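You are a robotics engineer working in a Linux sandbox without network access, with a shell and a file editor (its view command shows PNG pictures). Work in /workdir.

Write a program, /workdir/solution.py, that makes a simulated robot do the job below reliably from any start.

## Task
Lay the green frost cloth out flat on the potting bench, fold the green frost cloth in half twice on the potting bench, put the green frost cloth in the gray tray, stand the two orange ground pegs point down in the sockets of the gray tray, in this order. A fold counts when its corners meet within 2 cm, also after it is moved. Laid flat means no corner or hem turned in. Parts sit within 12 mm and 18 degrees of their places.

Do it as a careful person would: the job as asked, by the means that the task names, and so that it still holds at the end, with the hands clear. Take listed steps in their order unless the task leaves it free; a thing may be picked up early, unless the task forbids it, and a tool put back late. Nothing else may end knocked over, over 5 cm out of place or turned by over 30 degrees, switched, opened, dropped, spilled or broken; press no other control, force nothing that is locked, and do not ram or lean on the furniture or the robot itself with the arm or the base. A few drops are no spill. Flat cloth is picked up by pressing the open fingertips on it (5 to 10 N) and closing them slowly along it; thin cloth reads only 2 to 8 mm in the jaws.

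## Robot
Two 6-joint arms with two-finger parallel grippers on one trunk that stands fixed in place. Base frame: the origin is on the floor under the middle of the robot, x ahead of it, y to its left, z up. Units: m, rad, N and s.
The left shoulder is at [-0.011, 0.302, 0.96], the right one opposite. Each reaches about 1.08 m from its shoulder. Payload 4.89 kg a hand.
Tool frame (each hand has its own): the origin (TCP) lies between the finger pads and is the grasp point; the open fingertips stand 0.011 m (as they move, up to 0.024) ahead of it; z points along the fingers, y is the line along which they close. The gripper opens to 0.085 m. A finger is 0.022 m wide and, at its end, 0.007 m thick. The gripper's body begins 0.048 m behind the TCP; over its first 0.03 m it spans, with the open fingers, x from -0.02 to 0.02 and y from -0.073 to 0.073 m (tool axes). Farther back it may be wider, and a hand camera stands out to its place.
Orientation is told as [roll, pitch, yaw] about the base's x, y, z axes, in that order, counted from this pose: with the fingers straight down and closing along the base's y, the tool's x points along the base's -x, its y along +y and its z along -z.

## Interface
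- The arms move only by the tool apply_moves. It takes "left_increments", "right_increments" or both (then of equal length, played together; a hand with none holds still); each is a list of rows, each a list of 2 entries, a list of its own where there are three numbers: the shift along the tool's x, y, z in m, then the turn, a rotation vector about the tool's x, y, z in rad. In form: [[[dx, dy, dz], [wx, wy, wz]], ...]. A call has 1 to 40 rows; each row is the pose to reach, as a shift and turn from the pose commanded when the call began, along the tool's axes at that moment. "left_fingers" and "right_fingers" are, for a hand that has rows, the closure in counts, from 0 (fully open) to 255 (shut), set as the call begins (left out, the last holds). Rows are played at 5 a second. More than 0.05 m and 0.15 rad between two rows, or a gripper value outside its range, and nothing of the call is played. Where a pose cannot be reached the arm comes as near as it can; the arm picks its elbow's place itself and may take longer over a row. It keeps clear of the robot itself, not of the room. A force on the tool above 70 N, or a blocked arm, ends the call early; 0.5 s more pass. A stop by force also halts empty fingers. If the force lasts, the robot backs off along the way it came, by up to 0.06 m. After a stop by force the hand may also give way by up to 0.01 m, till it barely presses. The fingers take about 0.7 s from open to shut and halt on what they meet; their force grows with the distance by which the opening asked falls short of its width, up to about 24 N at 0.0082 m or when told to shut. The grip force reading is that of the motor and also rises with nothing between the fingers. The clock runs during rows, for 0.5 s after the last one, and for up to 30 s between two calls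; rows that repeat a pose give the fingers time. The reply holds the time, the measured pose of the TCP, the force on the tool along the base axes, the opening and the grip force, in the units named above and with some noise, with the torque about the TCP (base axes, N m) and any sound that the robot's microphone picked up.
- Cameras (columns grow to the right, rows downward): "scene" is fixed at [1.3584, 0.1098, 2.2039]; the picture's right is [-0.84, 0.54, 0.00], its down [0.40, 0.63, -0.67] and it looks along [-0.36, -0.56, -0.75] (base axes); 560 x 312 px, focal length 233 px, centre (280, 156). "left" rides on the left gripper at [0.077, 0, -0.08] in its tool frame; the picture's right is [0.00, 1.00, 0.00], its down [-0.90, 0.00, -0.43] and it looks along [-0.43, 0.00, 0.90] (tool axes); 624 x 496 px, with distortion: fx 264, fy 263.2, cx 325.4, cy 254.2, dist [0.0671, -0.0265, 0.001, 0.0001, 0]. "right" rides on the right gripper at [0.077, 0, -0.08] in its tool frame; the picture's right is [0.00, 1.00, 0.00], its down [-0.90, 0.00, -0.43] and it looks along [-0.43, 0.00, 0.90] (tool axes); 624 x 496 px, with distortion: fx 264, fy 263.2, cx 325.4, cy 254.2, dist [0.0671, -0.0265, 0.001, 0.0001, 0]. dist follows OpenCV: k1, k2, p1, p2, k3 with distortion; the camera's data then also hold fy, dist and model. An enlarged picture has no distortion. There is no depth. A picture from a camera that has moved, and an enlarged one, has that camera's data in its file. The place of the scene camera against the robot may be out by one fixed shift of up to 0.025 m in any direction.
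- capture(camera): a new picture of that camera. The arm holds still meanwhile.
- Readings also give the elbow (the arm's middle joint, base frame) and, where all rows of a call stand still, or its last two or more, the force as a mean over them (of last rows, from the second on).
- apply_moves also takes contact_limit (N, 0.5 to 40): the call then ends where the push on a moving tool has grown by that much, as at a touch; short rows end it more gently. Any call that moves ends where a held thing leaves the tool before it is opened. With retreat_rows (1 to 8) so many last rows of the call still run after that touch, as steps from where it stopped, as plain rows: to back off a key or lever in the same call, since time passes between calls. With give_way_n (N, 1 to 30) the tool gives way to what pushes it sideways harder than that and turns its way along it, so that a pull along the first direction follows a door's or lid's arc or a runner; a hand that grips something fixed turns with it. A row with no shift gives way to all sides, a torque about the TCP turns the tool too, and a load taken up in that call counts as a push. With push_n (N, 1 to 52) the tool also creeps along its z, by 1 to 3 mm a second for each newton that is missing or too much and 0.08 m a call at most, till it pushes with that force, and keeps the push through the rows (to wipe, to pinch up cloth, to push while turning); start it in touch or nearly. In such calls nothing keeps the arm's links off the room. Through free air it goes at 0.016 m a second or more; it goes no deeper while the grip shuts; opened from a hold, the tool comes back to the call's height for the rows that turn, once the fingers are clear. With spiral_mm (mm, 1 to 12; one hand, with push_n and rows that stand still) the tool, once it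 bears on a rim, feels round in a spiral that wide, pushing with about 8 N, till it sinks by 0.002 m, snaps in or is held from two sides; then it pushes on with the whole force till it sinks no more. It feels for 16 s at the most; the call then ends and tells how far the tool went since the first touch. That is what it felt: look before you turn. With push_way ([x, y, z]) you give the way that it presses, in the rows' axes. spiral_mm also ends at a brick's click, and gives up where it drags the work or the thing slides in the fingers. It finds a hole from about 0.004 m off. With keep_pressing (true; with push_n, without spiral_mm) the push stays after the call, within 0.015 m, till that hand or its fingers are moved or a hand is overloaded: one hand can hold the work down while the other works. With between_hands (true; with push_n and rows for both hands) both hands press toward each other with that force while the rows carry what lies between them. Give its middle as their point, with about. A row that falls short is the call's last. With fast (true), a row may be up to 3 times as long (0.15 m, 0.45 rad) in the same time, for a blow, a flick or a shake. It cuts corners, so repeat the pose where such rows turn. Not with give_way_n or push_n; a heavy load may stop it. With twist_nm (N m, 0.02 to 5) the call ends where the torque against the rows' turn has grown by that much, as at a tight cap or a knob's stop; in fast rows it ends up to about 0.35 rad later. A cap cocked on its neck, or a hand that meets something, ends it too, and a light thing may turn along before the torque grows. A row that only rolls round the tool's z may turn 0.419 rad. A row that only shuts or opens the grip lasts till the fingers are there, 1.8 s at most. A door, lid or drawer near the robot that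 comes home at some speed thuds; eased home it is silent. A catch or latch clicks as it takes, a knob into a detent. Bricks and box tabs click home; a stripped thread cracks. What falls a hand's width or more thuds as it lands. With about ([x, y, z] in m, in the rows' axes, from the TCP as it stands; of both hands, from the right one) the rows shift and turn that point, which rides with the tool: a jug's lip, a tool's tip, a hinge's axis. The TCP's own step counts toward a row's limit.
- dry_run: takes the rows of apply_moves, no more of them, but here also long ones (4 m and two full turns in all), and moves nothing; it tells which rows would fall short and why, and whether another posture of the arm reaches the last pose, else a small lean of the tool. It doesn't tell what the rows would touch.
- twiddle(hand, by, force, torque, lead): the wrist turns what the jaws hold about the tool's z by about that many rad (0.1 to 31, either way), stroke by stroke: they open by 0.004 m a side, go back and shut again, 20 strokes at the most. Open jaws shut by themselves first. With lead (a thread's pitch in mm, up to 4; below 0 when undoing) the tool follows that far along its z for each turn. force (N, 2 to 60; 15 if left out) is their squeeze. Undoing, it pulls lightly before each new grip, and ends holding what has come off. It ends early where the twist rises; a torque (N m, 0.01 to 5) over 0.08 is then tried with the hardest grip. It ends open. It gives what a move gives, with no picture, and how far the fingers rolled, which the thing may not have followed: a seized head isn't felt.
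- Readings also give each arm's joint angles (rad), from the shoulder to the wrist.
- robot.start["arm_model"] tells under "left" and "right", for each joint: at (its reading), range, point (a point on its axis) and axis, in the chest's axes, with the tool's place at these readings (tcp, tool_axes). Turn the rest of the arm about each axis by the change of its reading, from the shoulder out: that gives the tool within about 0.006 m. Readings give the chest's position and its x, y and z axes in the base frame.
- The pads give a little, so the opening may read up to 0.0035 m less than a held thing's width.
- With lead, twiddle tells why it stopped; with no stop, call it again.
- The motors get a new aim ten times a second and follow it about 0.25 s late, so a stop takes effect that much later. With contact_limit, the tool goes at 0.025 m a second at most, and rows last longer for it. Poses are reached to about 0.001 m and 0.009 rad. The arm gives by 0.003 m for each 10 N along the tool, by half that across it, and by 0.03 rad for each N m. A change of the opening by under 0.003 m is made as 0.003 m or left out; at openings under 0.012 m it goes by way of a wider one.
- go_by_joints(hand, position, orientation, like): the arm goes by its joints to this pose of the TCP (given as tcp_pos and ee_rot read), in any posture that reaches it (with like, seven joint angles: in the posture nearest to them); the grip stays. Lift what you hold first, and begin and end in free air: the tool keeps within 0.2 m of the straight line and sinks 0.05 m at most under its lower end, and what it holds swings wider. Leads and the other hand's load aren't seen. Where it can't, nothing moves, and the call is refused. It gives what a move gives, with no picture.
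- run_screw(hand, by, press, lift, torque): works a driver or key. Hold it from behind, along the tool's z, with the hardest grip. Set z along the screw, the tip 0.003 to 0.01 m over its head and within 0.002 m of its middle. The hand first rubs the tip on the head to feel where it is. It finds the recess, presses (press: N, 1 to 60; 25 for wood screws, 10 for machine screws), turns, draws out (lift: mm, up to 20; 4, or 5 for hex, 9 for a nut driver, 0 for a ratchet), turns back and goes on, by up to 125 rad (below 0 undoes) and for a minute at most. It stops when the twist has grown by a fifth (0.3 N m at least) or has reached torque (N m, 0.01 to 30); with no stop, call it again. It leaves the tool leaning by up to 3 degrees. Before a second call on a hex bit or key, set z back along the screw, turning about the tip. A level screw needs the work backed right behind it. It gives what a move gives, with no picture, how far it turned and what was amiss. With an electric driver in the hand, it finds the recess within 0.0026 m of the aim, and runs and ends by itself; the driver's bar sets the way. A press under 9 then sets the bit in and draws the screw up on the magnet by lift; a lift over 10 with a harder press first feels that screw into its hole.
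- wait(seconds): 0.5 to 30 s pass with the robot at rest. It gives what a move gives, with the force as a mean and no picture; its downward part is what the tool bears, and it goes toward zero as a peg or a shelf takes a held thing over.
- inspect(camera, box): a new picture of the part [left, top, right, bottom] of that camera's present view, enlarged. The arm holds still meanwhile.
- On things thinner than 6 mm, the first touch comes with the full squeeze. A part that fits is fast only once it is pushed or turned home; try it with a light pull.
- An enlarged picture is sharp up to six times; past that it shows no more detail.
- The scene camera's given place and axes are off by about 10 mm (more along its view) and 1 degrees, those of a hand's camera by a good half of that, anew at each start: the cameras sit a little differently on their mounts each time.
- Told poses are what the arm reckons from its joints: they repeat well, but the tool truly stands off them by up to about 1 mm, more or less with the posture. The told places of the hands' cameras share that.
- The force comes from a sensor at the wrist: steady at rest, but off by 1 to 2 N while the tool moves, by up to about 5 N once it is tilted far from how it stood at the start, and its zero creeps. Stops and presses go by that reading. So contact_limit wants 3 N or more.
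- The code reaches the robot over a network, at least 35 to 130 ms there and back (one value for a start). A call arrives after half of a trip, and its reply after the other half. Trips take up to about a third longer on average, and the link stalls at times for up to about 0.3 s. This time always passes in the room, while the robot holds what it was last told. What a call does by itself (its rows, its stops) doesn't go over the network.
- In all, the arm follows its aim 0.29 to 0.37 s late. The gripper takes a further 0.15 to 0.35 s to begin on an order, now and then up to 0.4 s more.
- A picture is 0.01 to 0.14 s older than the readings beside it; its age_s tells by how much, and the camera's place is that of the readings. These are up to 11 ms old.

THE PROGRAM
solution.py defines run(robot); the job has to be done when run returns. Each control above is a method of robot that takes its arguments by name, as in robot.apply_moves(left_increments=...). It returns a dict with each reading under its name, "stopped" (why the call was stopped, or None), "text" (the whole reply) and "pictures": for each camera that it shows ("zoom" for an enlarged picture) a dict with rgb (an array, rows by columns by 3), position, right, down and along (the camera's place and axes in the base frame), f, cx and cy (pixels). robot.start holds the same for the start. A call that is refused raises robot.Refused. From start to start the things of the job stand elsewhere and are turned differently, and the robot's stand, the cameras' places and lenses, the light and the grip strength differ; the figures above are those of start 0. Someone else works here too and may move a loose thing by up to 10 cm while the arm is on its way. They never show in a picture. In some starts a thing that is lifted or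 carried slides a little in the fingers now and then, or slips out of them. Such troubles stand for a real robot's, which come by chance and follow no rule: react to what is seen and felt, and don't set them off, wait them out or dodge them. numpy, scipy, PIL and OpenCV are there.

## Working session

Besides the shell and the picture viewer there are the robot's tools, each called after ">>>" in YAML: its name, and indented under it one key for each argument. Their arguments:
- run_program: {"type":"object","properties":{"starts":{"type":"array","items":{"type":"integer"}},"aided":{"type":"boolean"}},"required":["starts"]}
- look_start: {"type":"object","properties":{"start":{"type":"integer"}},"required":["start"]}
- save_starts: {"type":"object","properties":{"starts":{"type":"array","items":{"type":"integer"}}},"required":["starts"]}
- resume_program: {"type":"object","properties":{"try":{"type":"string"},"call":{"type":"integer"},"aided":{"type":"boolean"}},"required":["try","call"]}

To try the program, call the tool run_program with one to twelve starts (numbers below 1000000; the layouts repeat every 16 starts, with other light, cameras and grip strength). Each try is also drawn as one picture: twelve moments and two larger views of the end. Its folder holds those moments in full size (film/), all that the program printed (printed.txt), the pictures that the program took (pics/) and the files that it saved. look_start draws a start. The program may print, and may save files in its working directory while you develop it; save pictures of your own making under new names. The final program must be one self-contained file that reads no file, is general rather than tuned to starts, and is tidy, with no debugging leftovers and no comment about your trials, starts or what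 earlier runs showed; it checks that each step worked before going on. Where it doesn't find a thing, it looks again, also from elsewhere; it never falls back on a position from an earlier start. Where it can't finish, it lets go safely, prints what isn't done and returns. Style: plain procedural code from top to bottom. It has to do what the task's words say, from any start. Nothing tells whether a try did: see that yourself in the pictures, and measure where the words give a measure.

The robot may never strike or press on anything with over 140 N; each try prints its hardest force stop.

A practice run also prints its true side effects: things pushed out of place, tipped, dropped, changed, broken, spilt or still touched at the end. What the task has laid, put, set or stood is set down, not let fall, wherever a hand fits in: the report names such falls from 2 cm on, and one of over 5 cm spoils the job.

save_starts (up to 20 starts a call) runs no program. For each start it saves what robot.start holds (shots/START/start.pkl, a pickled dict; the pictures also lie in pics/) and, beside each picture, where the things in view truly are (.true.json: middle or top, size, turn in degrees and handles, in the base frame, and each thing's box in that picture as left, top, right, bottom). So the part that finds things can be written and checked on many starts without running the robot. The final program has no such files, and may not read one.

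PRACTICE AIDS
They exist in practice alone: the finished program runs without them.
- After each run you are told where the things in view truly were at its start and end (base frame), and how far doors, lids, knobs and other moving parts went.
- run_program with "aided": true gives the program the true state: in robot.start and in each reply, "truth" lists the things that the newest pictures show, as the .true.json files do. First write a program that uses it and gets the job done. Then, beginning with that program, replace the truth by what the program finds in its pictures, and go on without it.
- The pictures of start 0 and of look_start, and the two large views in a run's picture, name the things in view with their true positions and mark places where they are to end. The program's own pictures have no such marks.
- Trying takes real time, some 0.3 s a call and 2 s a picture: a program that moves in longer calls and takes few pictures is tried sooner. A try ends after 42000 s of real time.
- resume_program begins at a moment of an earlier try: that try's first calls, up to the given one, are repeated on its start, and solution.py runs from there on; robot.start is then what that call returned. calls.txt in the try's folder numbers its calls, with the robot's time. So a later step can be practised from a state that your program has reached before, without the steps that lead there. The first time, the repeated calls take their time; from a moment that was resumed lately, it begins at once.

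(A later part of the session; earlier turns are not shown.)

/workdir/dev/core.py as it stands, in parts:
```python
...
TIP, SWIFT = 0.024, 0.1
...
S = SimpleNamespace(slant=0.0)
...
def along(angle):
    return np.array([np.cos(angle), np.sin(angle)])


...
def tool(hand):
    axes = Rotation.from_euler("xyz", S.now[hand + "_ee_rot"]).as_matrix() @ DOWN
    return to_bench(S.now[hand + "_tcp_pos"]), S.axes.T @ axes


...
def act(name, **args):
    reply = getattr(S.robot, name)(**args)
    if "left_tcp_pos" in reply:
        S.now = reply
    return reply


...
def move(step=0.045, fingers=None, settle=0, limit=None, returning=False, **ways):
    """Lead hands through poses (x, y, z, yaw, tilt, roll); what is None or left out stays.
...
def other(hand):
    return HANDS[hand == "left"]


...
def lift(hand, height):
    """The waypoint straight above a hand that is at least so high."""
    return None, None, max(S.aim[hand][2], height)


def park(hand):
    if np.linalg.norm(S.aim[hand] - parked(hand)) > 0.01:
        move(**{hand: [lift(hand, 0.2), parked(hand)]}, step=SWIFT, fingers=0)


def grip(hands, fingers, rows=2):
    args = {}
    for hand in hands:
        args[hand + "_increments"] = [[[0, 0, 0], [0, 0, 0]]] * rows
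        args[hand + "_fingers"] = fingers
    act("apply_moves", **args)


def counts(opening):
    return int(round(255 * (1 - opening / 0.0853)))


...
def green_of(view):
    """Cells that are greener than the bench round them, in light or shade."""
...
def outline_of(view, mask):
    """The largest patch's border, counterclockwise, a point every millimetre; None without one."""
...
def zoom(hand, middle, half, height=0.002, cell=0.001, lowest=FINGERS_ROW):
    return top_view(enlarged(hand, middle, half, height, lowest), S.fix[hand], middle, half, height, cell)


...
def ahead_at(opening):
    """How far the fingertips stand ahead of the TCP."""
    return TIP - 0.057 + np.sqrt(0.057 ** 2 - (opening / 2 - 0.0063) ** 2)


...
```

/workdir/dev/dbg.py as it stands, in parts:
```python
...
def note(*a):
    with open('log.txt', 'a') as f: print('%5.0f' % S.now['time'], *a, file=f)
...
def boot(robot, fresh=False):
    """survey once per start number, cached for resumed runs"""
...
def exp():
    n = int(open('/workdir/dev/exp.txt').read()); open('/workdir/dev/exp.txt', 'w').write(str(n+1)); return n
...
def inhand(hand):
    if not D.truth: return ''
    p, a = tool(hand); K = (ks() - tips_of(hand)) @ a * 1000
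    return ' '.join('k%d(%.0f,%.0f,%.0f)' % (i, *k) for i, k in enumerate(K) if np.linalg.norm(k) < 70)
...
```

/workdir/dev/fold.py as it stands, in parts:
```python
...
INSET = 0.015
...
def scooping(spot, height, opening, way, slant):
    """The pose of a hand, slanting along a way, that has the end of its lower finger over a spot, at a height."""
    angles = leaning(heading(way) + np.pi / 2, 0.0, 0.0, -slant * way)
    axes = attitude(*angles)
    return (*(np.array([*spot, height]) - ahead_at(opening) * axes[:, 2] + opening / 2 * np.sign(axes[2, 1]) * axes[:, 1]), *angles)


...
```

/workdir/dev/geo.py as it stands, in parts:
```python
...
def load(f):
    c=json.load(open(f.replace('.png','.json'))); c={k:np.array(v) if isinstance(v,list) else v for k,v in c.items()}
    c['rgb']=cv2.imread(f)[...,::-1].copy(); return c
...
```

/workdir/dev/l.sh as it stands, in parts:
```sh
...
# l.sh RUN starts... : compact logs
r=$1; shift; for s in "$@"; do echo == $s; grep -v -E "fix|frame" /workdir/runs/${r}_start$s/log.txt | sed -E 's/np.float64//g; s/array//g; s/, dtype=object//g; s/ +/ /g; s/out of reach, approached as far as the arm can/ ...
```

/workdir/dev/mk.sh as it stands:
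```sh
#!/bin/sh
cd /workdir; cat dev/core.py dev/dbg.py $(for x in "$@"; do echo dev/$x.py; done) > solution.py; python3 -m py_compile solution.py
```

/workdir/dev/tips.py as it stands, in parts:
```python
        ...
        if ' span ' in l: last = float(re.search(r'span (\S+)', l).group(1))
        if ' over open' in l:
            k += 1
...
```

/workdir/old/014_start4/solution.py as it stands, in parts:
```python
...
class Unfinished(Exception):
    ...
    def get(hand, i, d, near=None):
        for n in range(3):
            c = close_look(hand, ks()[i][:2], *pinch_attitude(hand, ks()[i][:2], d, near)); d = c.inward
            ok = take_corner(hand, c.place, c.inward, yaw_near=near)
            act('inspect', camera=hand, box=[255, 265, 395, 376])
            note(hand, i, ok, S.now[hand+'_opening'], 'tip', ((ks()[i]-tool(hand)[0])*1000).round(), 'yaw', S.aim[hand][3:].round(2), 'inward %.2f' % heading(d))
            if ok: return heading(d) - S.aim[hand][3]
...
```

```bash
cd /workdir && for s in 32 33 34 35 37 39 40 41 42 43 45 46; do echo "== $s"; grep -E "FLAT|scooped|no overh|F2|tray K|RESULT|VERDICT|UNFIN|PEGS" runs/091_start$s/log.txt | sed -E 's/ +/ /g; s/FLAT.*/FLAT/; s/K \[\[.*\]\] //; s/ k[0-9]\([^)]*\)//g; s/scooped 0.00/s/; s/RESULT /R/; s/VERDICT /V/' | tr -d '\n' | cut -c1-700; echo; done; grep -n "" runs/091_start39/calls.txt | sed -n '200,212p' | cut -c1-120
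```

```text
== 32
 242 FLAT 270 RFalse 289 FLAT 349 RFalse 758 FLAT 797 RFalse 814 FLAT 842 RFalse 860 FLAT 888 RFalse 910 FLAT 935 RFalse 958 FLAT 998 RFalse 1020 FLAT 1049 RFalse 1072 FLAT 1148 s23 1192 F2 max3 21 max2 17 1236 s4 1252 RTrue 1254 tray max3 9 max2 8 1254 VTrue 1402 PEGS

== 33
 1448 UNFINISHED the cloth does not lie flat 1542 PEGS

== 34
 276 FLAT 358 s17 388 s17 418 s17 421 RFalse 932 FLAT 1010 s17 1041 s21 1087 F2 max3 207 max2 207 1087 RFalse 1318 FLAT 1398 s17 1427 s17 1457 s17 1460 RFalse 1460 UNFINISHED the cloth does not lie flat 1534 PEGS

== 35
 413 FLAT 429 RFalse 433 FLAT 510 s23 554 F2 max3 16 max2 9 585 s37 613 s37 641 s39 657 RTrue 660 tray max3 36 max2 23 660 VFalse 661 tray max3 36 max2 23 985 FLAT 1059 s21 1102 F2 max3 175 max2 171 1102 RFalse 1257 FLAT 1334 s23 1376 F2 max3 12 max2 9 1406 s37 1435 s37 1462 s37 1466 RFalse 1466 UNFINISHED the cloth does not lie flat 1536 PEGS

== 37
 225 FLAT 301 s16 334 s35 389 F2 max3 31 max2 17 428 s51 445 RTrue 447 tray max3 23 max2 19 447 VTrue 448 tray max3 23 max2 19 674 FLAT 752 s24 819 F2 max3 25 max2 25 850 s4 867 RTrue 869 tray max3 23 max2 21 869 VTrue 871 tray max3 23 max2 21 1374 UNFINISHED the cloth does not lie flat 1450 PEGS

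== 39
 259 FLAT 345 s26 390 F2 max3 9 max2 8 423 s36 452 s36 481 s4 498 RTrue 500 tray max3 29 max2 27 500 VTrue 502 tray max3 29 max2 27 1403 UNFINISHED the cloth does not lie flat 1500 PEGS

== 40
 260 FLAT 331 s2 374 F2 max3 184 max2 182 374 RFalse 1380 UNFINISHED the cloth does not lie flat 1456 PEGS

== 41
 618 FLAT 723 RFalse 1404 UNFINISHED the cloth does not lie flat 1509 PEGS

== 42
 1346 FLAT 1418 s24 1453 RFalse 1453 UNFINISHED the cloth does not lie flat 1538 PEGS

== 43
 472 FLAT 498 RFalse 502 FLAT 602 s23 657 F2 max3 34 max2 24 688 s39 704 RTrue 707 tray max3 28 max2 23 707 VFalse 708 tray max3 28 max2 23 1436 UNFINISHED the cloth does not lie flat 1634 UNFINISHED the pegs do not both stand in the sockets

== 45
 521 FLAT 600 s16 627 s23 670 F2 max3 23 max2 22 701 s32 729 s36 758 s4 775 RTrue 777 tray max3 20 max2 17 777 VTrue 778 tray max3 20 max2 17 1252 FLAT 1283 RFalse 1303 FLAT 1383 scooped 0.0 1386 RFalse 1386 UNFINISHED the cloth does not lie flat 1459 PEGS

== 46
 233 FLAT 312 s28 356 F2 max3 21 max2 16 388 s4 404 RTrue 407 tray max3 9 max2 8 407 VTrue 408 tray max3 9 max2 8 846 FLAT 935 s28 979 F2 max3 21 max2 13 1010 s44 1027 RTrue 1029 tray max3 8 max2 7 1029 VTrue 1102 UNFINISHED the pegs do not both stand in the sockets

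200:200 387.8 s apply_moves
201:201 390.2 s apply_moves
202:202 390.3 s inspect
203:203 392.5 s apply_moves
204:204 397.1 s apply_moves
205:205 397.2 s inspect
206:206 399.5 s apply_moves
207:207 399.6 s inspect
208:208 399.8 s dry_run
209:209 403.0 s apply_moves
210:210 405.9 s apply_moves
211:211 408.5 s apply_moves
212:212 409.8 s apply_moves
```

```bash
cd /workdir && sed -n '/^def next_corner/,/^def watch_edge/p' dev/flat_089.py
```

```text
def next_corner(span):
    """Lay the cloth down toward the robot and move the right hand on to one of the corners that trail."""
    start = min(farthest("left", SIDE - 0.02, 0.29, 1.6), farthest("right", SIDE, 0.0, 0.2) + 0.045, 0.01)
    carry(span, [(start, 0.315, PLUMB)], settle=4)
    carry(span, [(start - 0.14, 0.215, 1.25), (-0.235, 0.05, 0.6)], step=0.025)
    if not both_hold():
        return False
    let_go("right")
    move(left=[(-0.27, -0.185)])
    S.turn = {"left": max(S.turn["left"] - np.pi, -1.25), "right": 0.0}
    tips = trailing_tips() if holds("left") else []
    for tip in tips:
        if pick_corner("right", tip, -1.0):
            if S.now["right_opening"] < 0.0025 or tip is tips[-1]:
                return True
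            let_go("right")
    return False


def spread(slope, longest):
    """With two corners in the hands, go on to a long hem; True if the cloth was laid out by one."""
    span, fresh = hang(slope, longest), slope != PLUMB
    if span and not fresh:
        span = next_corner(span) and hang(np.pi, 0.58)
    if span and span > LONG + 0.015:
        span, fresh = next_corner(span) and hang(np.pi, 0.58), False
    if not span or not 0.378 < span < LONG + 0.015:
        return False
    if fresh and span > 0.39:
        comb(span)
    else:
        lay_away(span)
    scene('away', 0.05, 0.36)
    if not both_hold():
        return False
    let_go(*HANDS, opening=0.07)
    return True


def watch_edge():
```

```bash
cd /workdir && for s in 32 33 34 35 37 39 40 41 42 43 45 46; do echo "== $s"; grep -E "span|area|FLAT|RESULT|tail " runs/091_start$s/log.txt | grep -v -E "FOLD|TRAY" | sed -E 's/ +/ /g; s/ [0-9]+ tail.*/t/; s/ ([0-9]+) FLAT.*/ FLAT@\1/; s/ [0-9]+ span 0\.([0-9]+) \[\([0-9.]+, .k(.) ([0-9]+).*\([0-9.]+, .k(.) ([0-9]+).*/ S\1(\2:\3,\4:\5)/; s/ [0-9]+ span.*/ F2/; s/ [0-9]+ area 0?(1?\.[0-9]+).*/ \1/; s/ [0-9]+ RESULT/ R/' | tr -d '\n' | cut -c1-900; echo; done
```

```text
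== 32
 .19t S508(0:23,2:82) S427(0:26,3:45) .42 S439(1:18,2:40) .83 .98 .97 FLAT@242 R False .93 .97 FLAT@289 R False .45 .50 .50t S458(2:31,0:154) S328(2:33,3:8)t S587(1:17,3:9) S419(1:16,2:9) .61 S428(0:13,3:25) .82 .82 .94 .96 .99 FLAT@758 R False .93 .99 FLAT@814 R False .94 .99 FLAT@860 R False .93 .98 FLAT@910 R False .92 .98 FLAT@958 R False .93 .98 FLAT@1020 R False .94 .99 FLAT@1072 F2 R True

== 33
 .27t S581(1:29,3:24) S438(1:28,3:149) .32 S493(1:12,3:47) S395(1:11,2:17) .35 .35 S451(0:23,3:7)t S533(1:46,3:5) S381(1:19,2:98) .21tttt .34t S555(3:17,1:13) S352(3:15,0:68)t S513(2:26,0:61) S392(2:24,1:41) .33 S483(3:28,1:110) S346(3:28,2:25)t S587(0:35,2:24) S348(0:35,1:16)t S520(3:27,1:22) S414(3:26,0:8)

== 34
 .21t S516(0:25,2:84) S405(0:24,3:30) .77 S420(1:25,2:10) .99 .99 FLAT@276 R False .49 .50 .50 .50t S456(2:6,0:150) S336(2:8,3:13)t S576(1:25,3:12) S351(1:25,0:23) .20t S492(2:18,0:26) S423(2:17,1:123) .40 S424(3:24,0:14) .98 FLAT@932 F2 R False .29t S406(0:9,2:189) S394(0:7,3:24) .74 S421(1:26,2:6) .99 1.00 1.00 FLAT@1318 R False

== 35
 .22t S504(2:7,0:45) S326(2:7,3:16)t S597(1:15,3:16) S351(1:15,0:24)t S577(2:6,0:24) S405(2:6,1:6) .91 .94 .98 FLAT@413 R False .98 FLAT@433 F2 R Truetttt .29t S446(2:13,0:172) S576(2:12,0:4) S422(2:12,1:25) .75 S429(3:21,0:6) .99 FLAT@985 F2 R False .30t S402(0:20,2:211) S402(0:20,3:23) .92 .92 .99 .98 FLAT@1257 F2 R False

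== 37
 .18tt S508(0:4,2:95) S410(0:5,3:24) .84 S421(1:24,2:7) .98 FLAT@225 F2 R True .19tt S478(3:40,1:40) S411(3:57,0:10) .56 .55 S437(2:26,1:18) .98 FLAT@674 F2 R True .17t S488(2:7,0:116) S327(2:7,3:13)t S589(1:25,3:12) S336(1:25,0:11)ttt S559(2:26,0:9) S378(2:26,1:39)t S557(3:4,1:29) S412(3:4,0:8)

== 39
 .22t S529(1:25,3:24) S412(1:25,2:12) .78 S423(0:14,3:12) .99 .99 FLAT@259 F2 R Truet S536(2:13,0:26) S313(2:13,3:11)tttt S558(1:3,3:12) S332(1:4,0:6)t S562(2:6,0:7) S412(2:6,1:13) .36t S560(3:4,1:13) S326(3:3,2:6)t S537(0:12,2:7) S357(0:10,3:22)t S395(0:18,3:22) S512(0:20,2:39) S241(0:20,1:1)t S577(3:23,1:1) S335(3:23,2:22)

== 40
 .21ttt S523(0:6,2:83) S463(0:7,3:134) .48 S426(1:24,2:30) .98 FLAT@260 F2 R False .30t S401(2:9,0:210) S426(2:10,1:6) .77 S435(3:18,3:457) .22t S307(2:151,3:182) S164(2:128,2:80)t S427(1:23,2:91) S540(1:23,3:31) S330(1:24,0:24)tttt .28t S576(0:3,2:15) S394(0:5,3:24) .34tttt .40t S585(2:7,0:8) S420(2:9,1:9) .79 S431(3:23,0:5)

== 41
 .21ttt S420(1:142,3:61) S464(1:149,2:11) .29t S513(0:51,2:15) S123(0:45,0:138)t S458(2:34,0:167) S410(2:31,1:29) .54 S420(3:24,0:24) .73 .73 .80 .95 1.00 FLAT@618 R False .81ttt S467(3:161,0:6) S476(2:145,1:42) S473(3:164,0:12)t S546(2:99,0:12)t S574(3:14,1:28) S440(3:13,0:56) .31 S459(2:28,0:138) .67t S582(2:6,0:24) S379(2:5,1:55)

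== 42
 .25t S511(2:18,0:38) S284(2:17,3:14)t S471(1:24,3:14) S330(1:25,0:5)t S486(2:169,0:7) S468(3:130,1:40) .37 S459(3:44,1:19) .62t .33tttt .31 .30t S368(0:27,3:13) S233(0:26,1:14)t S467(3:30,1:13) S387(3:32,0:7) .66 S384(2:31,1:18) .74 S358(3:60,0:5)tt S567(2:7,0:6) S337(2:9,3:23)tttt .43t S570(3:24,1:11) S412(3:23,0:3) .72 S450(2:22,1:25) 1.00 FLAT@1346 R False

== 43
 .17t S428(0:80,2:80) S430(0:80,3:11) .41t S568(0:6,2:7) S413(0:7,3:10) .80 S423(1:25,2:24) .99 FLAT@472 R False .98 FLAT@502 F2 R Truettt S537(3:13,1:24) S388(3:12,2:189) .41 S481(3:24,1:35) S298(3:24,2:55)t S429(0:23,2:60) S349(0:24,3:55)tt S511(1:17,3:44) S404(1:18,2:6) .72 .72 S428(0:25,3:24)

== 45
 .17t S452(0:11,2:6) S323(0:11,1:6)t S575(3:25,1:5) S331(3:25,2:4)t S535(0:12,2:4) S471(0:11,2:116) S383(0:11,3:24) .90 .87 S423(1:24,2:7) .99 .99 FLAT@521 F2 R Truetttt .28ttt S450(1:46,3:150) S357(1:65,2:23)tt S546(0:6,2:23) S413(0:5,3:24) .65 S402(1:27,2:8) .99 .99 FLAT@1252 R False .95 .97 FLAT@1303 R False

== 46
 .16t S516(1:25,3:101) S408(1:25,2:5) .79 S427(0:11,3:25) .99 .99 FLAT@233 F2 R True .22t S468(2:25,0:165) S572(2:25,0:12) S416(2:24,1:29) .57 S383(3:18,0:43) .56 S337(2:19,1:76)t S505(3:23,1:54) S416(3:24,0:9) .74 S424(2:7,1:24) .99 FLAT@846 F2 R True
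```

```bash
cd /workdir && cat > dev/t21.py <<'E'
import re, sys, numpy as np, pickle
for s in sys.argv[2:]:
    L = open(f'runs/{sys.argv[1]}_start{s}/log.txt').read().split('\n'); brink = pickle.load(open(f'dev/cal/{s}.pkl','rb'))['brink']
    for i, l in enumerate(L):
        m = re.match(r'\s*(\d+)\s+scoop (\w+) \[(.*?)\] beyond (\S+) (\S+) (\S+)', l)
        if not m: continue
        spot = np.array(m[3].split(), float) * 1000
        K = np.array(eval(re.search(r'K (\[\[.*?\]\])', L[i+1])[1]))
        res = next(x for x in L[i+1:] if 'scooped' in x).split('scooped')[1]
        ks = sorted([(k[2], j, k) for j, k in enumerate(K) if np.linalg.norm(k[:2]-spot) < 70])
        print(s, m[1], m[2][0], 'b', m[4][2:], m[5], m[6], ' '.join('k%d(%.0f,%.0f,%d)' % (j, brink*1000-k[0], k[1]-spot[1], k[2]) for _, j, k in ks), '=>', res)
E
python3 dev/t21.py 091 32 34 35 37 39 40 42 43 45 46; grep -n -B1 -A1 "dry_run" runs/091_start34/calls.txt | head -8
```

```text
32 1126 l b 015 0.9 0.0 k0(13,12,-13) k1(22,13,-3) =>  0.0023 k0(-1,-0,-15) k1(1,-1,-21)
32 1204 r b 019 0.9 0.0 k3(9,12,-15) k2(17,15,-7) k1(24,19,-4) k0(24,10,-1) =>  0.004 k0(3,-1,-25) k1(-3,-1,-29) k2(-6,0,-19) k3(-8,2,-14)
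34 334 l b 015 0.9 0.0 k1(5,1,-15) k0(19,11,-3) =>  0.0017 k0(-2,0,-16) k1(-3,26,20)
34 364 l b 019 0.9 0.0 k1(7,1,-15) k0(25,10,-3) =>  0.0017 k0(2,-0,-19) k1(-2,25,21)
34 395 l b 021 0.9 0.0 k1(7,-1,-16) k0(26,10,-7) =>  0.0017 k0(7,-1,-21) k1(-1,27,23)
34 987 l b 015 0.9 0.0 k3(4,0,-14) k2(16,12,-10) =>  0.0017 k2(1,0,-17) k3(-7,24,25)
34 1017 l b 019 0.9 0.0 k3(6,0,-15) k2(21,11,-12) =>  0.0021 k2(4,0,-21) k3(-5,24,25)
34 1374 l b 014 0.9 0.0 k1(1,6,-17) k0(16,12,-9) =>  0.0017 k0(0,0,-18) k1(-12,27,24)
34 1404 l b 018 0.9 0.0 k1(1,7,-17) k0(22,12,-8) =>  0.0017 k0(3,-0,-21) k1(-10,28,23)
34 1433 l b 021 0.9 0.0 k1(3,5,-18) k0(23,11,-13) =>  0.0017 k0(8,0,-22) k1(-9,28,25)
35 489 l b 014 0.9 0.0 k2(20,12,-7) k3(21,7,-3) =>  0.0023 k2(0,1,-15) k3(3,-0,-15)
35 564 l b 014 0.9 0.0 k1(17,8,-10) k0(20,15,-8) k3(22,17,1) k2(20,16,3) =>  0.0037 k0(-2,2,-21) k1(3,2,-2) k2(-4,-0,-24) k3(-3,0,-23)
35 591 l b 020 0.9 0.0 k0(22,15,-13) k1(18,4,-12) k3(27,17,-5) k2(26,17,-2) =>  0.0037 k0(2,1,-23) k1(7,1,-1) k2(-1,-1,-27) k3(1,0,-27)
35 619 l b 026 0.9 0.0 k0(24,15,-20) k1(20,4,-17) k3(30,16,-13) k2(28,17,-10) =>  0.0039 k0(9,2,-26) k1(13,2,0) k2(4,-1,-31) k3(9,0,-30)
35 1037 l b 016 0.9 0.0 k3(7,3,-14) k2(22,14,-2) =>  0.0021 k2(2,-0,-20) k3(-1,12,6)
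35 1312 l b 014 0.9 0.0 k0(15,10,-12) k1(15,5,-9) =>  0.0023 k0(-0,1,-12) k1(5,-0,-14)
35 1385 l b 012 0.9 0.0 k3(18,7,-4) k2(21,15,-2) k1(20,16,4) k0(18,14,5) =>  0.0037 k0(-6,0,-20) k1(-6,1,-22) k2(-3,1,-18) k3(2,1,-1)
35 1413 l b 018 0.9 0.0 k2(23,14,-10) k3(20,2,-9) k1(26,17,-2) k0(23,16,1) =>  0.0037 k0(-3,-1,-23) k1(-1,0,-26) k2(2,1,-22) k3(8,2,-0)
35 1441 l b 024 0.9 0.0 k2(25,12,-17) k3(22,1,-15) k1(30,15,-9) k0(27,16,-6) =>  0.0037 k0(4,-1,-28) k1(8,1,-28) k2(9,1,-23) k3(10,25,1)
37 278 l b 013 0.9 0.0 k1(4,6,-15) k0(18,16,-7) =>  0.0016 k0(-4,1,-19) k1(-9,31,19)
37 307 l b 017 0.9 0.0 k1(9,7,-18) k0(21,14,-13) =>  0.0035 k0(1,1,-24) k1(-1,1,3)
37 400 l b 017 0.9 0.0 k2(13,18,-14) k3(21,10,-4) k0(22,20,-2) k1(12,6,15) =>  0.0051 k0(-7,1,-27) k1(-5,-1,-7) k2(-7,3,-15) k3(-2,2,-22)
37 728 l b 014 0.9 0.0 k2(13,14,-17) k3(16,9,-13) =>  0.0024 k2(-1,2,-19) k3(2,0,-22)
37 827 l b 022 0.9 0.0 k0(15,-1,-3) k1(16,18,-3) k3(28,20,1) k2(28,16,7) =>  0.004 k0(4,1,-6) k1(-7,2,-15) k2(0,0,-29) k3(-4,1,-32)
39 317 l b 014 0.9 0.0 k0(16,13,-7) k1(17,2,10) =>  0.0026 k0(-2,-0,-15) k1(1,-1,-15)
39 400 l b 014 0.9 0.0 k1(20,16,-3) k3(18,10,-3) k2(16,18,-2) k0(21,12,2) =>  0.0036 k0(-1,-2,-22) k1(-3,-1,-22) k2(-9,0,-19) k3(2,1,2)
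39 429 l b 020 0.9 0.0 k1(21,16,-11) k2(18,18,-9) k3(16,4,-9) k0(24,15,-5) =>  0.0036 k0(2,-2,-26) k1(1,-1,-27) k2(-4,0,-22) k3(3,1,5)
39 458 l b 024 0.9 0.0 k1(21,15,-16) k2(19,17,-15) k3(18,2,-13) k0(25,14,-10) =>  0.004 k0(8,-2,-30) k1(8,0,-29) k2(2,1,-26) k3(6,2,4)
40 309 l b 015 0.9 0.0 k1(2,5,-15) k0(15,12,-7) =>  0.002 k0(-2,1,-14) k1(-10,27,17)
42 1397 l b 014 0.7 0.0 k2(20,14,-8) k3(22,4,4) =>  0.0024 k2(1,0,-16) k3(5,-1,-17)
43 580 l b 015 0.6 -0.4 k1(4,6,-15) k0(19,11,-8) =>  0.0023 k0(9,-0,-17) k1(-7,0,8)
43 665 l b 024 0.6 -0.4 k0(20,18,-19) k2(13,9,-11) k3(7,18,-5) k1(23,1,10) =>  0.0039 k0(14,2,-31) k1(2,-1,-11) k2(3,2,-10) k3(-6,2,-22)
45 578 l b 012 0.9 0.0 k1(1,7,-16) k0(17,13,-7) =>  0.0016 k0(-1,-0,-18) k1(-14,29,16)
45 606 l b 016 0.9 0.0 k1(6,13,-15) k0(23,13,-6) =>  0.0023 k0(4,-0,-22) k1(-6,0,-13)
45 679 l b 017 0.9 0.0 k0(22,19,-8) k2(7,16,1) k3(5,18,2) k1(23,5,9) =>  0.0032 k0(-1,0,-27) k1(4,-0,-19) k2(-13,1,-8) k3(-16,0,-10)
45 707 l b 023 0.9 0.0 k0(28,17,-9) k2(12,14,1) k3(11,16,2) k1(29,5,11) =>  0.0036 k0(4,1,-29) k1(9,-1,-23) k2(-9,1,-9) k3(-10,1,-13)
45 735 l b 026 0.9 0.0 k0(26,16,-22) k2(15,14,-7) k1(33,6,-6) k3(15,16,-6) =>  0.004 k0(6,1,-31) k1(13,-0,-29) k2(-5,1,-14) k3(-6,0,-19)
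45 1361 l b 015 0.9 0.0 k1(11,-7,-29) k0(0,15,1) =>  0.0 k0(-18,15,10) k1(5,34,34)
46 289 l b 015 0.9 0.0 k0(17,12,-6) k1(16,3,11) =>  0.0028 k0(-0,0,-14) k1(0,-1,-6)
46 365 l b 020 0.9 0.0 k3(11,6,-15) k1(22,17,-5) k2(14,17,-1) k0(21,14,2) =>  0.004 k0(-1,-1,-23) k1(-2,0,-26) k2(-9,1,-16) k3(-1,1,-12)
46 903 l b 015 0.9 0.0 k2(16,15,-5) k3(19,5,8) =>  0.0028 k2(-4,1,-13) k3(3,-0,-16)
46 987 l b 018 0.9 0.0 k1(12,9,-13) k3(23,16,-4) k0(17,18,-2) k2(24,10,4) =>  0.0044 k0(-7,1,-20) k1(-4,1,-13) k2(3,-1,-21) k3(-2,-0,-26)
168-168 334.2 s inspect
169:169 334.3 s dry_run
170-170 337.5 s apply_moves
--
188-188 364.6 s inspect
189:189 364.7 s dry_run
190-190 367.9 s apply_moves
--
```

```bash
cd /workdir && sed -n '163,168p' runs/091_start34/calls.txt && cat > dev/x30.py <<'E'


def run(robot):
    boot(robot); e = exp(); V = eval(open('/workdir/dev/variants.txt').read())[e]; hand = V.get('hand', 'left')
    park(other(hand))
    act('inspect', camera='scene', box=[0, 0, 560, 312])
    K = ks(); c = K[np.argmax(K[:, :2] @ [-1, 1])]; c = np.array([S.brink - 0.018, c[1]])
    idx = [i for i in np.argsort(K[:, 2]) if np.linalg.norm(K[i, :2] - c) < 0.07]
    move(**{hand: [lift(hand, 0.12), (*c, 0.125, 0.0, 0.0, 0.0)]}, step=SWIFT, fingers=0, settle=1)
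    view = zoom(hand, c, 0.07, cell=0.0005)
    line = outline_of(view, green_of(view) * (view.x < S.brink + 0.012))
    inset = V.get('inset', INSET if len(idx) == 2 else 0.02)
    spot = np.array([S.brink - V.get('out', 0.011), line[:, 1].max() - inset])
    slant, way, wide = V.get('slant', 0.9), along(V.get('skew', 0.0) - np.pi / 4), V.get('wide', 0.07)
    def log(tag):
        act('inspect', camera=hand, box=[205, 235, 445, 426])
        p, a = tool(hand); o = S.now[hand + '_opening']
        end = p + ahead_at(o) * a[:, 2] - o / 2 * np.sign(a[2, 1]) * a[:, 1]
        f = lambda q: '(%.0f,%.0f,%.0f)' % (1000 * (S.brink - q[0]), 1000 * (q[1] - spot[1]), 1000 * q[2])
        note(tag, 'end', f(end), ' '.join('k%d%s' % (i, f(ks()[i])) for i in idx))
    def pose(back, side, height, opening):
        return scooping(spot - back * way + [0, side], height, opening, way, slant)
    note('V', e, V); log('start')
    move(**{hand: [pose(0.035, 0, 0.05, wide), pose(0.035, 0, -0.002, wide)]}, fingers=counts(wide))
    opening = wide
    for st in V['path']:
        if isinstance(st, float):
            opening = st; grip([hand], counts(st), rows=1)
        else:
            move(**{hand: [pose(*np.array(s) / 1000, opening) for s in st]}, step=V.get('step', 0.012), limit=5)
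        if V.get('log'): log(str(st)[-14:])
    grip([hand], 255); log('shut')
    move(**{hand: [(None, None, S.aim[hand][2] + 0.015)]}, settle=1); log('up')
    note('RES', S.now[hand + '_opening'], inhand(hand))
E
cat > dev/variants.txt <<'E'
2*[dict(log=1, path=[[(25,0,-28),(0,0,-37)],[(0,0,-18)],[(7,0,-3)],[(0,0,2)],0.06,[(0,0,4)],0.05,[(0,0,4)],0.039,[(0,0,4)],0.027,[(0,0,4)],0.014,[(0,0,4)]])]
E
echo 0 > dev/exp.txt; dev/mk.sh flat fold x30
```

```text
163 325.8 s apply_moves
164 328.5 s apply_moves
165 328.6 s inspect
166 330.9 s apply_moves
167 334.1 s apply_moves
168 334.2 s inspect
```

>>> resume_program:
  try: "091_start39"
  call: 205
  aided: true

```text
start 39: the program ran to its end; ended at 427 s after 37 calls; force stops 0; side effects: frost cloth is still touched; picture: runs/094_start39/film.png
truly, at the start (base frame, m): green frost cloth middle [0.577, -0.203, 0.823], its own corners [[0.554, -0.091, 0.801], [0.471, -0.19, 0.806], [0.66, -0.313, 0.801], [0.695, -0.164, 0.801]], 23% lying open; potting bench top [0.96, 0.36, 0.8], turned -90.0 degrees; gray tray top [0.714, 0.2, 0.817], turned -90.0 degrees; orange ground peg middle [0.487, 0.268, 0.82], turned 180.0 degrees; orange ground peg middle [0.487, 0.132, 0.82], turned 0.0 degrees; gray tray middle [0.701, 0.2, 0.838], turned -90.0 degrees; frost kit board middle [0.662, 0.2, 0.806], turned -90.0 degrees; ball of twine middle [0.827, 0.441, 0.835], turned -105.0 degrees; potting scoop middle [0.705, 0.497, 0.821], turned -79.0 degrees; mycorrhizae pouch middle [0.959, 0.278, 0.854], turned -121.0 degrees; pouch top middle [1.019, 0.242, 0.927]; small spray bottle middle [0.77, -0.585, 0.912], turned 110.0 degrees; small spray bottle trigger middle [0.78, -0.614,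 0.98], turned to -0.0 degrees (shut 0.0, open 20.0); plant label middle [0.828, 0.535, 0.801], turned -90.0 degrees
truly, at the end (base frame, m): green frost cloth middle [0.518, -0.154, 0.804], its own corners [[0.409, -0.084, 0.837], [0.41, -0.081, 0.837], [0.416, -0.079, 0.834], [0.414, -0.086, 0.795]], 26% lying open; potting bench top [0.96, 0.36, 0.8], turned -90.0 degrees; gray tray top [0.714, 0.2, 0.817], turned -90.0 degrees; orange ground peg middle [0.487, 0.268, 0.82], turned 180.0 degrees; orange ground peg middle [0.487, 0.132, 0.82], turned 0.0 degrees; barbed cap middle [0.582, -0.12, 0.531], turned -90.0 degrees; small spray bottle trigger middle [0.78, -0.614, 0.98], turned to -0.0 degrees (shut 0.0, open 20.0); frost kit board middle [0.662, 0.2, 0.806], turned -90.0 degrees; small spray bottle middle [0.77, -0.585, 0.912], turned 110.0 degrees; gray tray middle [0.701, 0.2, 0.838], turned -90.0 degrees; drip parts board middle [0.675, -0.09, 0.509], turned -90.0 degrees
truly, parts that move: small spray bottle trigger turns from 0 (shut) to 20 (open) degrees: -0 at the start, -0 to -0 on the way, -0 at the end
```

>>> resume_program:
  try: "091_start34"
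  call: 166
  aided: true

```text
start 34: the program ran to its end; ended at 361 s after 37 calls; force stops 0; side effects: frost cloth is still touched; picture: runs/095_start34/film.png
truly, at the start (base frame, m): green frost cloth middle [0.59, -0.19, 0.827], its own corners [[0.567, -0.079, 0.801], [0.491, -0.189, 0.806], [0.673, -0.289, 0.801], [0.718, -0.173, 0.801]], 21% lying open; potting bench top [1.01, 0.41, 0.8], turned -90.0 degrees; gray tray top [0.764, 0.25, 0.817], turned -90.0 degrees; orange ground peg middle [0.537, 0.318, 0.82], turned 180.0 degrees; orange ground peg middle [0.537, 0.182, 0.82], turned 0.0 degrees; frost kit board middle [0.712, 0.25, 0.806], turned -90.0 degrees; gray tray middle [0.751, 0.25, 0.838], turned -90.0 degrees; potting scoop middle [0.749, 0.57, 0.821], turned -102.0 degrees; ball of twine middle [0.88, 0.49, 0.835], turned -83.0 degrees
truly, at the end (base frame, m): green frost cloth middle [0.555, -0.187, 0.802], its own corners [[0.465, 0.03, 0.833], [0.472, 0.027, 0.786], [0.484, -0.418, 0.801], [0.488, -0.407, 0.818]], 51% lying open; potting bench top [1.01, 0.41, 0.8], turned -90.0 degrees; gray tray top [0.764, 0.25, 0.817], turned -90.0 degrees; orange ground peg middle [0.537, 0.318, 0.82], turned 180.0 degrees; orange ground peg middle [0.537, 0.182, 0.82], turned 0.0 degrees; frost kit board middle [0.712, 0.25, 0.806], turned -90.0 degrees; small spray bottle trigger middle [0.83, -0.564, 0.98], turned to -0.0 degrees (shut 0.0, open 20.0); gray tray middle [0.751, 0.25, 0.838], turned -90.0 degrees; small spray bottle middle [0.82, -0.535, 0.912], turned 110.0 degrees; drip parts board middle [0.725, -0.04, 0.509], turned -90.0 degrees
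truly, parts that move: small spray bottle trigger turns from 0 (shut) to 20 (open) degrees: -0 at the start, -0 to -0 on the way, -0 at the end
```

```bash
cd /workdir && cat runs/092_*/log.txt runs/093_*/log.txt | cut -c1-150
```

```text
cat: 'runs/092_*/log.txt': No such file or directory
cat: 'runs/093_*/log.txt': No such file or directory
```

```bash
cd /workdir && ls -d runs/09[2-5]*; cat dev/exp.txt; cat runs/094_*/log.txt runs/095_*/log.txt | cut -c1-150
```

```text
runs/094_start39
runs/095_start34
2  400 V 0 {'log': 1, 'path': [[(25, 0, -28), (0, 0, -37)], [(0, 0, -18)], [(7, 0, -3)], [(0, 0, 2)], 0.06, [(0, 0, 4)], 0.05, [(0, 0, 4)], 0.039, [(0,
  400 start end (18,-27,113) k1(20,15,-3) k3(19,9,-3) k2(16,17,-2) k0(21,11,2)
  406 , (0, 0, -37)] end (11,0,-37) k1(20,15,-3) k3(19,9,-3) k2(16,17,-2) k0(21,11,2)
  408 [(0, 0, -18)] end (12,0,-18) k1(20,15,-2) k3(19,9,-2) k2(16,17,-1) k0(21,11,4)
  409 [(7, 0, -3)] end (16,4,-4) k1(22,15,9) k3(19,7,3) k2(17,17,7) k0(22,10,10)
  410 [(0, 0, 2)] end (11,1,3) k1(20,14,18) k3(13,0,9) k2(15,15,16) k0(21,9,20)
  412 0.06 end (7,-3,5) k1(19,12,23) k3(9,-6,9) k2(13,14,21) k0(20,8,23)
  413 [(0, 0, 4)] end (11,1,3) k1(20,13,19) k3(12,-2,7) k2(15,15,17) k0(22,9,19)
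  415 0.05 end (8,-3,6) k1(17,12,25) k3(6,-8,7) k2(12,13,22) k0(19,8,25)
  416 [(0, 0, 4)] end (11,-0,4) k1(20,13,20) k3(10,-5,7) k2(14,15,19) k0(21,9,21)
  417 0.039 end (8,-3,8) k1(18,11,25) k3(4,-9,7) k2(12,13,23) k0(19,8,26)
  418 [(0, 0, 4)] end (11,-0,4) k1(20,13,20) k3(8,-5,6) k2(14,15,18) k0(21,9,20)
  420 0.027 end (7,-4,8) k1(18,11,25) k3(5,-9,7) k2(12,13,23) k0(19,8,26)
  421 [(0, 0, 4)] end (11,-0,4) k1(20,13,19) k3(12,-3,6) k2(14,15,17) k0(22,9,19)
  423 0.014 end (8,-3,9) k1(18,11,25) k3(7,-8,9) k2(12,13,23) k0(18,8,28)
  424 [(0, 0, 4)] end (11,0,4) k1(20,13,19) k3(9,-5,6) k2(14,15,17) k0(20,10,20)
  426 shut end (8,-2,10) k1(17,11,26) k3(6,-7,7) k2(12,13,23) k0(19,8,26)
  427 up end (10,-2,21) k1(19,11,38) k3(16,6,-4) k2(13,13,35) k0(21,8,38)
  427 RES 0.0033 k0(1,-2,-22) k1(-2,-1,-23) k2(-8,-0,-19) k3(-2,28,8)
  334 V 1 {'log': 1, 'path': [[(25, 0, -28), (0, 0, -37)], [(0, 0, -18)], [(7, 0, -3)], [(0, 0, 2)], 0.06, [(0, 0, 4)], 0.05, [(0, 0, 4)], 0.039, [(0,
  334 start end (18,54,114) k1(5,1,-15) k0(19,12,-3)
  341 , (0, 0, -37)] end (11,0,-37) k1(5,1,-15) k0(19,12,-3)
  342 [(0, 0, -18)] end (11,0,-18) k1(5,1,-15) k0(19,12,-3)
  344 [(7, 0, -3)] end (16,5,-3) k1(7,0,-14) k0(20,12,5)
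  345 [(0, 0, 2)] end (11,-0,2) k1(7,0,-14) k0(16,4,16)
  346 0.06 end (7,-4,5) k1(9,4,-10) k0(11,-2,20)
  348 [(0, 0, 4)] end (11,0,4) k1(8,0,-14) k0(17,7,14)
  349 0.05 end (8,-3,6) k1(8,0,-14) k0(12,1,20)
  350 [(0, 0, 4)] end (11,-0,4) k1(8,0,-14) k0(16,5,15)
  352 0.039 end (8,-3,8) k1(8,0,-13) k0(11,0,22)
  353 [(0, 0, 4)] end (11,0,4) k1(8,0,-14) k0(17,6,14)
  354 0.027 end (8,-3,8) k1(8,0,-13) k0(11,0,22)
  355 [(0, 0, 4)] end (11,0,4) k1(8,0,-14) k0(17,6,15)
  357 0.014 end (8,-3,9) k1(8,0,-13) k0(11,0,23)
  358 [(0, 0, 4)] end (11,-0,4) k1(8,0,-14) k0(17,6,15)
  360 shut end (8,-3,9) k1(8,0,-13) k0(15,4,18)
  361 up end (8,-2,24) k1(8,1,-14) k0(15,4,33)
  361 RES 0.0017 k0(-0,-0,-13) k1(-3,32,21)
```

```bash
cd /workdir; for s in 32 34 35 37 39 40 42 43 45 46; do awk -v s=$s '/ over open/{last=$0} /FLAT/{f=last} /hang open/{h=$0} / scoop left/{ if (f!="") {print s, f; f=""} }' runs/091_start$s/log.txt | sed -E 's/ +/ /g; s/over open//'; done
```

```text
32 1072  1.0 [[124,-189,1],[-233,-263,1],[-136,-701,1],[224,-626,10]]
34 276  1.0 [[-209,-179,7],[153,-185,13],[167,-622,1],[-192,-622,18]]
34 932  0.98 [[168,-630,7],[-198,-631,10],[-210,-181,1],[152,-194,12]]
34 1318  1.0 [[-217,-207,1],[144,-202,21],[171,-640,1],[-194,-655,11]]
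35 433  0.99 [[-235,-628,1],[126,-638,10],[153,-189,1],[-222,-169,1]]
35 985  1.0 [[173,-635,1],[-196,-646,10],[-215,-193,6],[149,-195,12]]
35 1257  0.99 [[122,-190,1],[-239,-209,1],[-234,-661,1],[135,-638,1]]
37 225  0.98 [[-241,-187,0],[123,-194,11],[142,-628,0],[-220,-637,11]]
37 674  0.99 [[-235,-602,0],[136,-629,0],[168,-189,16],[-193,-151,0]]
39 259  1.0 [[165,-186,2],[-196,-187,13],[-210,-633,2],[160,-633,5]]
40 260  0.99 [[-211,-236,1],[149,-198,13],[216,-632,1],[-150,-680,3]]
42 1346  1.0 [[-213,-673,1],[153,-647,13],[147,-202,1],[-227,-220,11]]
43 502  0.98 [[-217,-186,1],[147,-195,13],[155,-628,13],[-206,-641,1]]
45 521  0.98 [[-214,-188,1],[148,-196,14],[164,-635,1],[-201,-637,13]]
45 1303  0.97 [[-199,-219,1],[149,-203,12],[214,-631,1],[-144,-655,17]]
46 233  0.99 [[170,-187,1],[-193,-177,14],[-215,-623,1],[156,-630,12]]
46 846  0.99 [[-217,-621,1],[147,-618,14],[168,-181,1],[-198,-171,14]]
```

```bash
cd /workdir && cat > dev/t22.py <<'E'
import re, sys, numpy as np
def bent(K, j):
    # inward shift of corner j from the parallelogram point of the other three
    p = K[j-1] + K[(j+1) % 4] - K[(j+2) % 4]; d = (K[(j+2) % 4] - K[j])[:2]; return (K[j] - p)[:2] @ d / np.linalg.norm(d)
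for s in sys.argv[2:]:
    L = open(f'runs/{sys.argv[1]}_start{s}/log.txt').read().split('\n')
    T = [(i, np.array(eval(l.split(' ')[-1]))) for i, l in enumerate(L) if ' over open' in l]
    for i, l in enumerate(L):
        if 'turn out' in l:
            p = np.array(re.search(r'\[(.*?)\]', l)[1].split(), float) * 1000
            a = [K for j, K in T if j < i][-1]; b = [K for j, K in T if j > i][0]
            j = np.linalg.norm(a[:, :2] - p, axis=1).argmin()
            g = [re.search(r'gaps (\[.*?\])', x) for x in (L[max(k for k in range(i) if 'area' in L[k])], next(x for x in L[i:] if 'area' in x))]
            print(s, l.split()[0], 'k%d' % j, a[j], '->', b[j], 'moved %.0f' % np.linalg.norm((b[j]-a[j])[:2]), l.split()[-1], *[x and x[1].replace(' ', '') for x in g])
        if 'FLAT' in l: print('   ', s, l.split()[0], re.search(r'gaps (\[.*?\])', l)[1], [int(z) for z in [K for j, K in T if j < i][-1][np.argsort([np.arctan2(-(k[1]+410), k[0]+30) for k in [K for j, K in T if j < i][-1]])][:, 2]]) if s != '32' else 0
E
python3 dev/t22.py 091 32 34 35 37 39 40 41 42 43 45 46
```

```text
32 717 k3 [   5 -624   12] -> [  11 -630   10] moved 8 0.0034 [1,10,13,0] [0,10,7,0]
34 274 k3 [-190 -619   20] -> [-192 -622   18] moved 4 0.0033 [3,10,9,11] [5,10,8,9]
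    34 276 [5, 10, 8, 9] [7, 13, 1, 18]
    34 932 [4, 10, 5, 4] [1, 12, 7, 10]
34 1316 k1 [ 132 -211   17] -> [ 144 -202   21] moved 15 0.0032 [6,17,6,6] [6,4,5,7]
    34 1318 [6, 4, 5, 7] [1, 21, 1, 11]
    35 413 [1, 9, 2, 5] [1, 1, 10, 1]
    35 433 [2, 8, 1, 5] [1, 1, 10, 1]
    35 985 [2, 10, 3, 3] [6, 12, 1, 10]
35 1254 k3 [ 134 -637    1] -> [ 135 -638    1] moved 1 0.0018 [4,6,12,5] [4,6,11,5]
    35 1257 [4, 6, 11, 5] [1, 1, 1, 1]
    37 225 [2, 9, 6, 8] [0, 11, 0, 11]
    37 674 [2, 1, 3, 4] [0, 16, 0, 0]
39 257 k3 [ 154 -626   17] -> [ 160 -633    5] moved 9 0.0033 [7,6,12,2] [7,5,10,3]
    39 259 [7, 5, 10, 3] [13, 2, 5, 2]
    40 260 [5, 6, 3, 3] [1, 13, 1, 3]
41 572 k3 [ -27 -186   14] -> [ -18 -178   12] moved 12 0.0034 None None
    41 618 [6, 3, 2, 4] [1, 12, 8, 15]
    42 1346 [1, 1, 10, 2] [11, 1, 13, 1]
    43 472 [3, 11, 8, 2] [1, 13, 15, 1]
    43 502 [3, 10, 7, 3] [1, 13, 13, 1]
45 518 k3 [-192 -631   14] -> [-201 -637   13] moved 11 0.003 [4,7,3,13] [3,7,3,5]
    45 521 [3, 7, 3, 5] [1, 14, 1, 13]
    45 1252 [9, 8, 4, 10] [1, 12, 1, 17]
    45 1303 [8, 9, 5, 11] [1, 12, 1, 17]
46 230 k3 [ 149 -623   13] -> [ 156 -630   12] moved 10 0.0029 [8,4,12,3] [8,3,4,3]
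    46 233 [8, 3, 4, 3] [14, 1, 12, 1]
    46 846 [7, 4, 9, 1] [14, 1, 14, 1]
```

```bash
cd /workdir && cat > dev/variants.txt <<'E'
[dict(path=[[(25,0,-28),(0,0,-37)],[(0,0,4)],0.06,[(0,0,4)],0.05,[(0,0,4)],0.039,[(0,0,4)],0.027,[(0,0,4)],0.014,[(0,0,4)]]),
 dict(log=1, wide=0.052, path=[[(25,0,-26),(0,0,-30)],[(0,0,12)],0.039,[(0,0,12)],0.027,[(0,0,12)],0.014,[(0,0,12)]]),
 dict(log=1, wide=0.052, path=[[(25,0,-26),(0,0,-30)],[(0,0,12)]]),
 dict(log=1, wide=0.052, skew=0.785, out=0.003, path=[[(25,-25,-26),(0,-25,-26)],[(0,-25,-10)],[(0,-12,-10)],[(0,0,-8)],[(0,0,8)],0.039,[(0,0,8)],0.027,[(0,0,8)],0.014,[(0,0,8)]]),
 dict(log=1, wide=0.052, skew=-0.4, out=0.012, path=[[(25,0,-26),(0,-9,-30)],[(0,-9,-10)],[(0,-9,8)],0.039,[(0,-9,8)],0.027,[(0,-9,8)],0.014,[(0,-9,8)]]),
]
E
echo 0 > dev/exp.txt; sed -i "s/note('V', e, V)/note('V', e)/" dev/x30.py; dev/mk.sh flat fold x30
```

```text
(no output)
```

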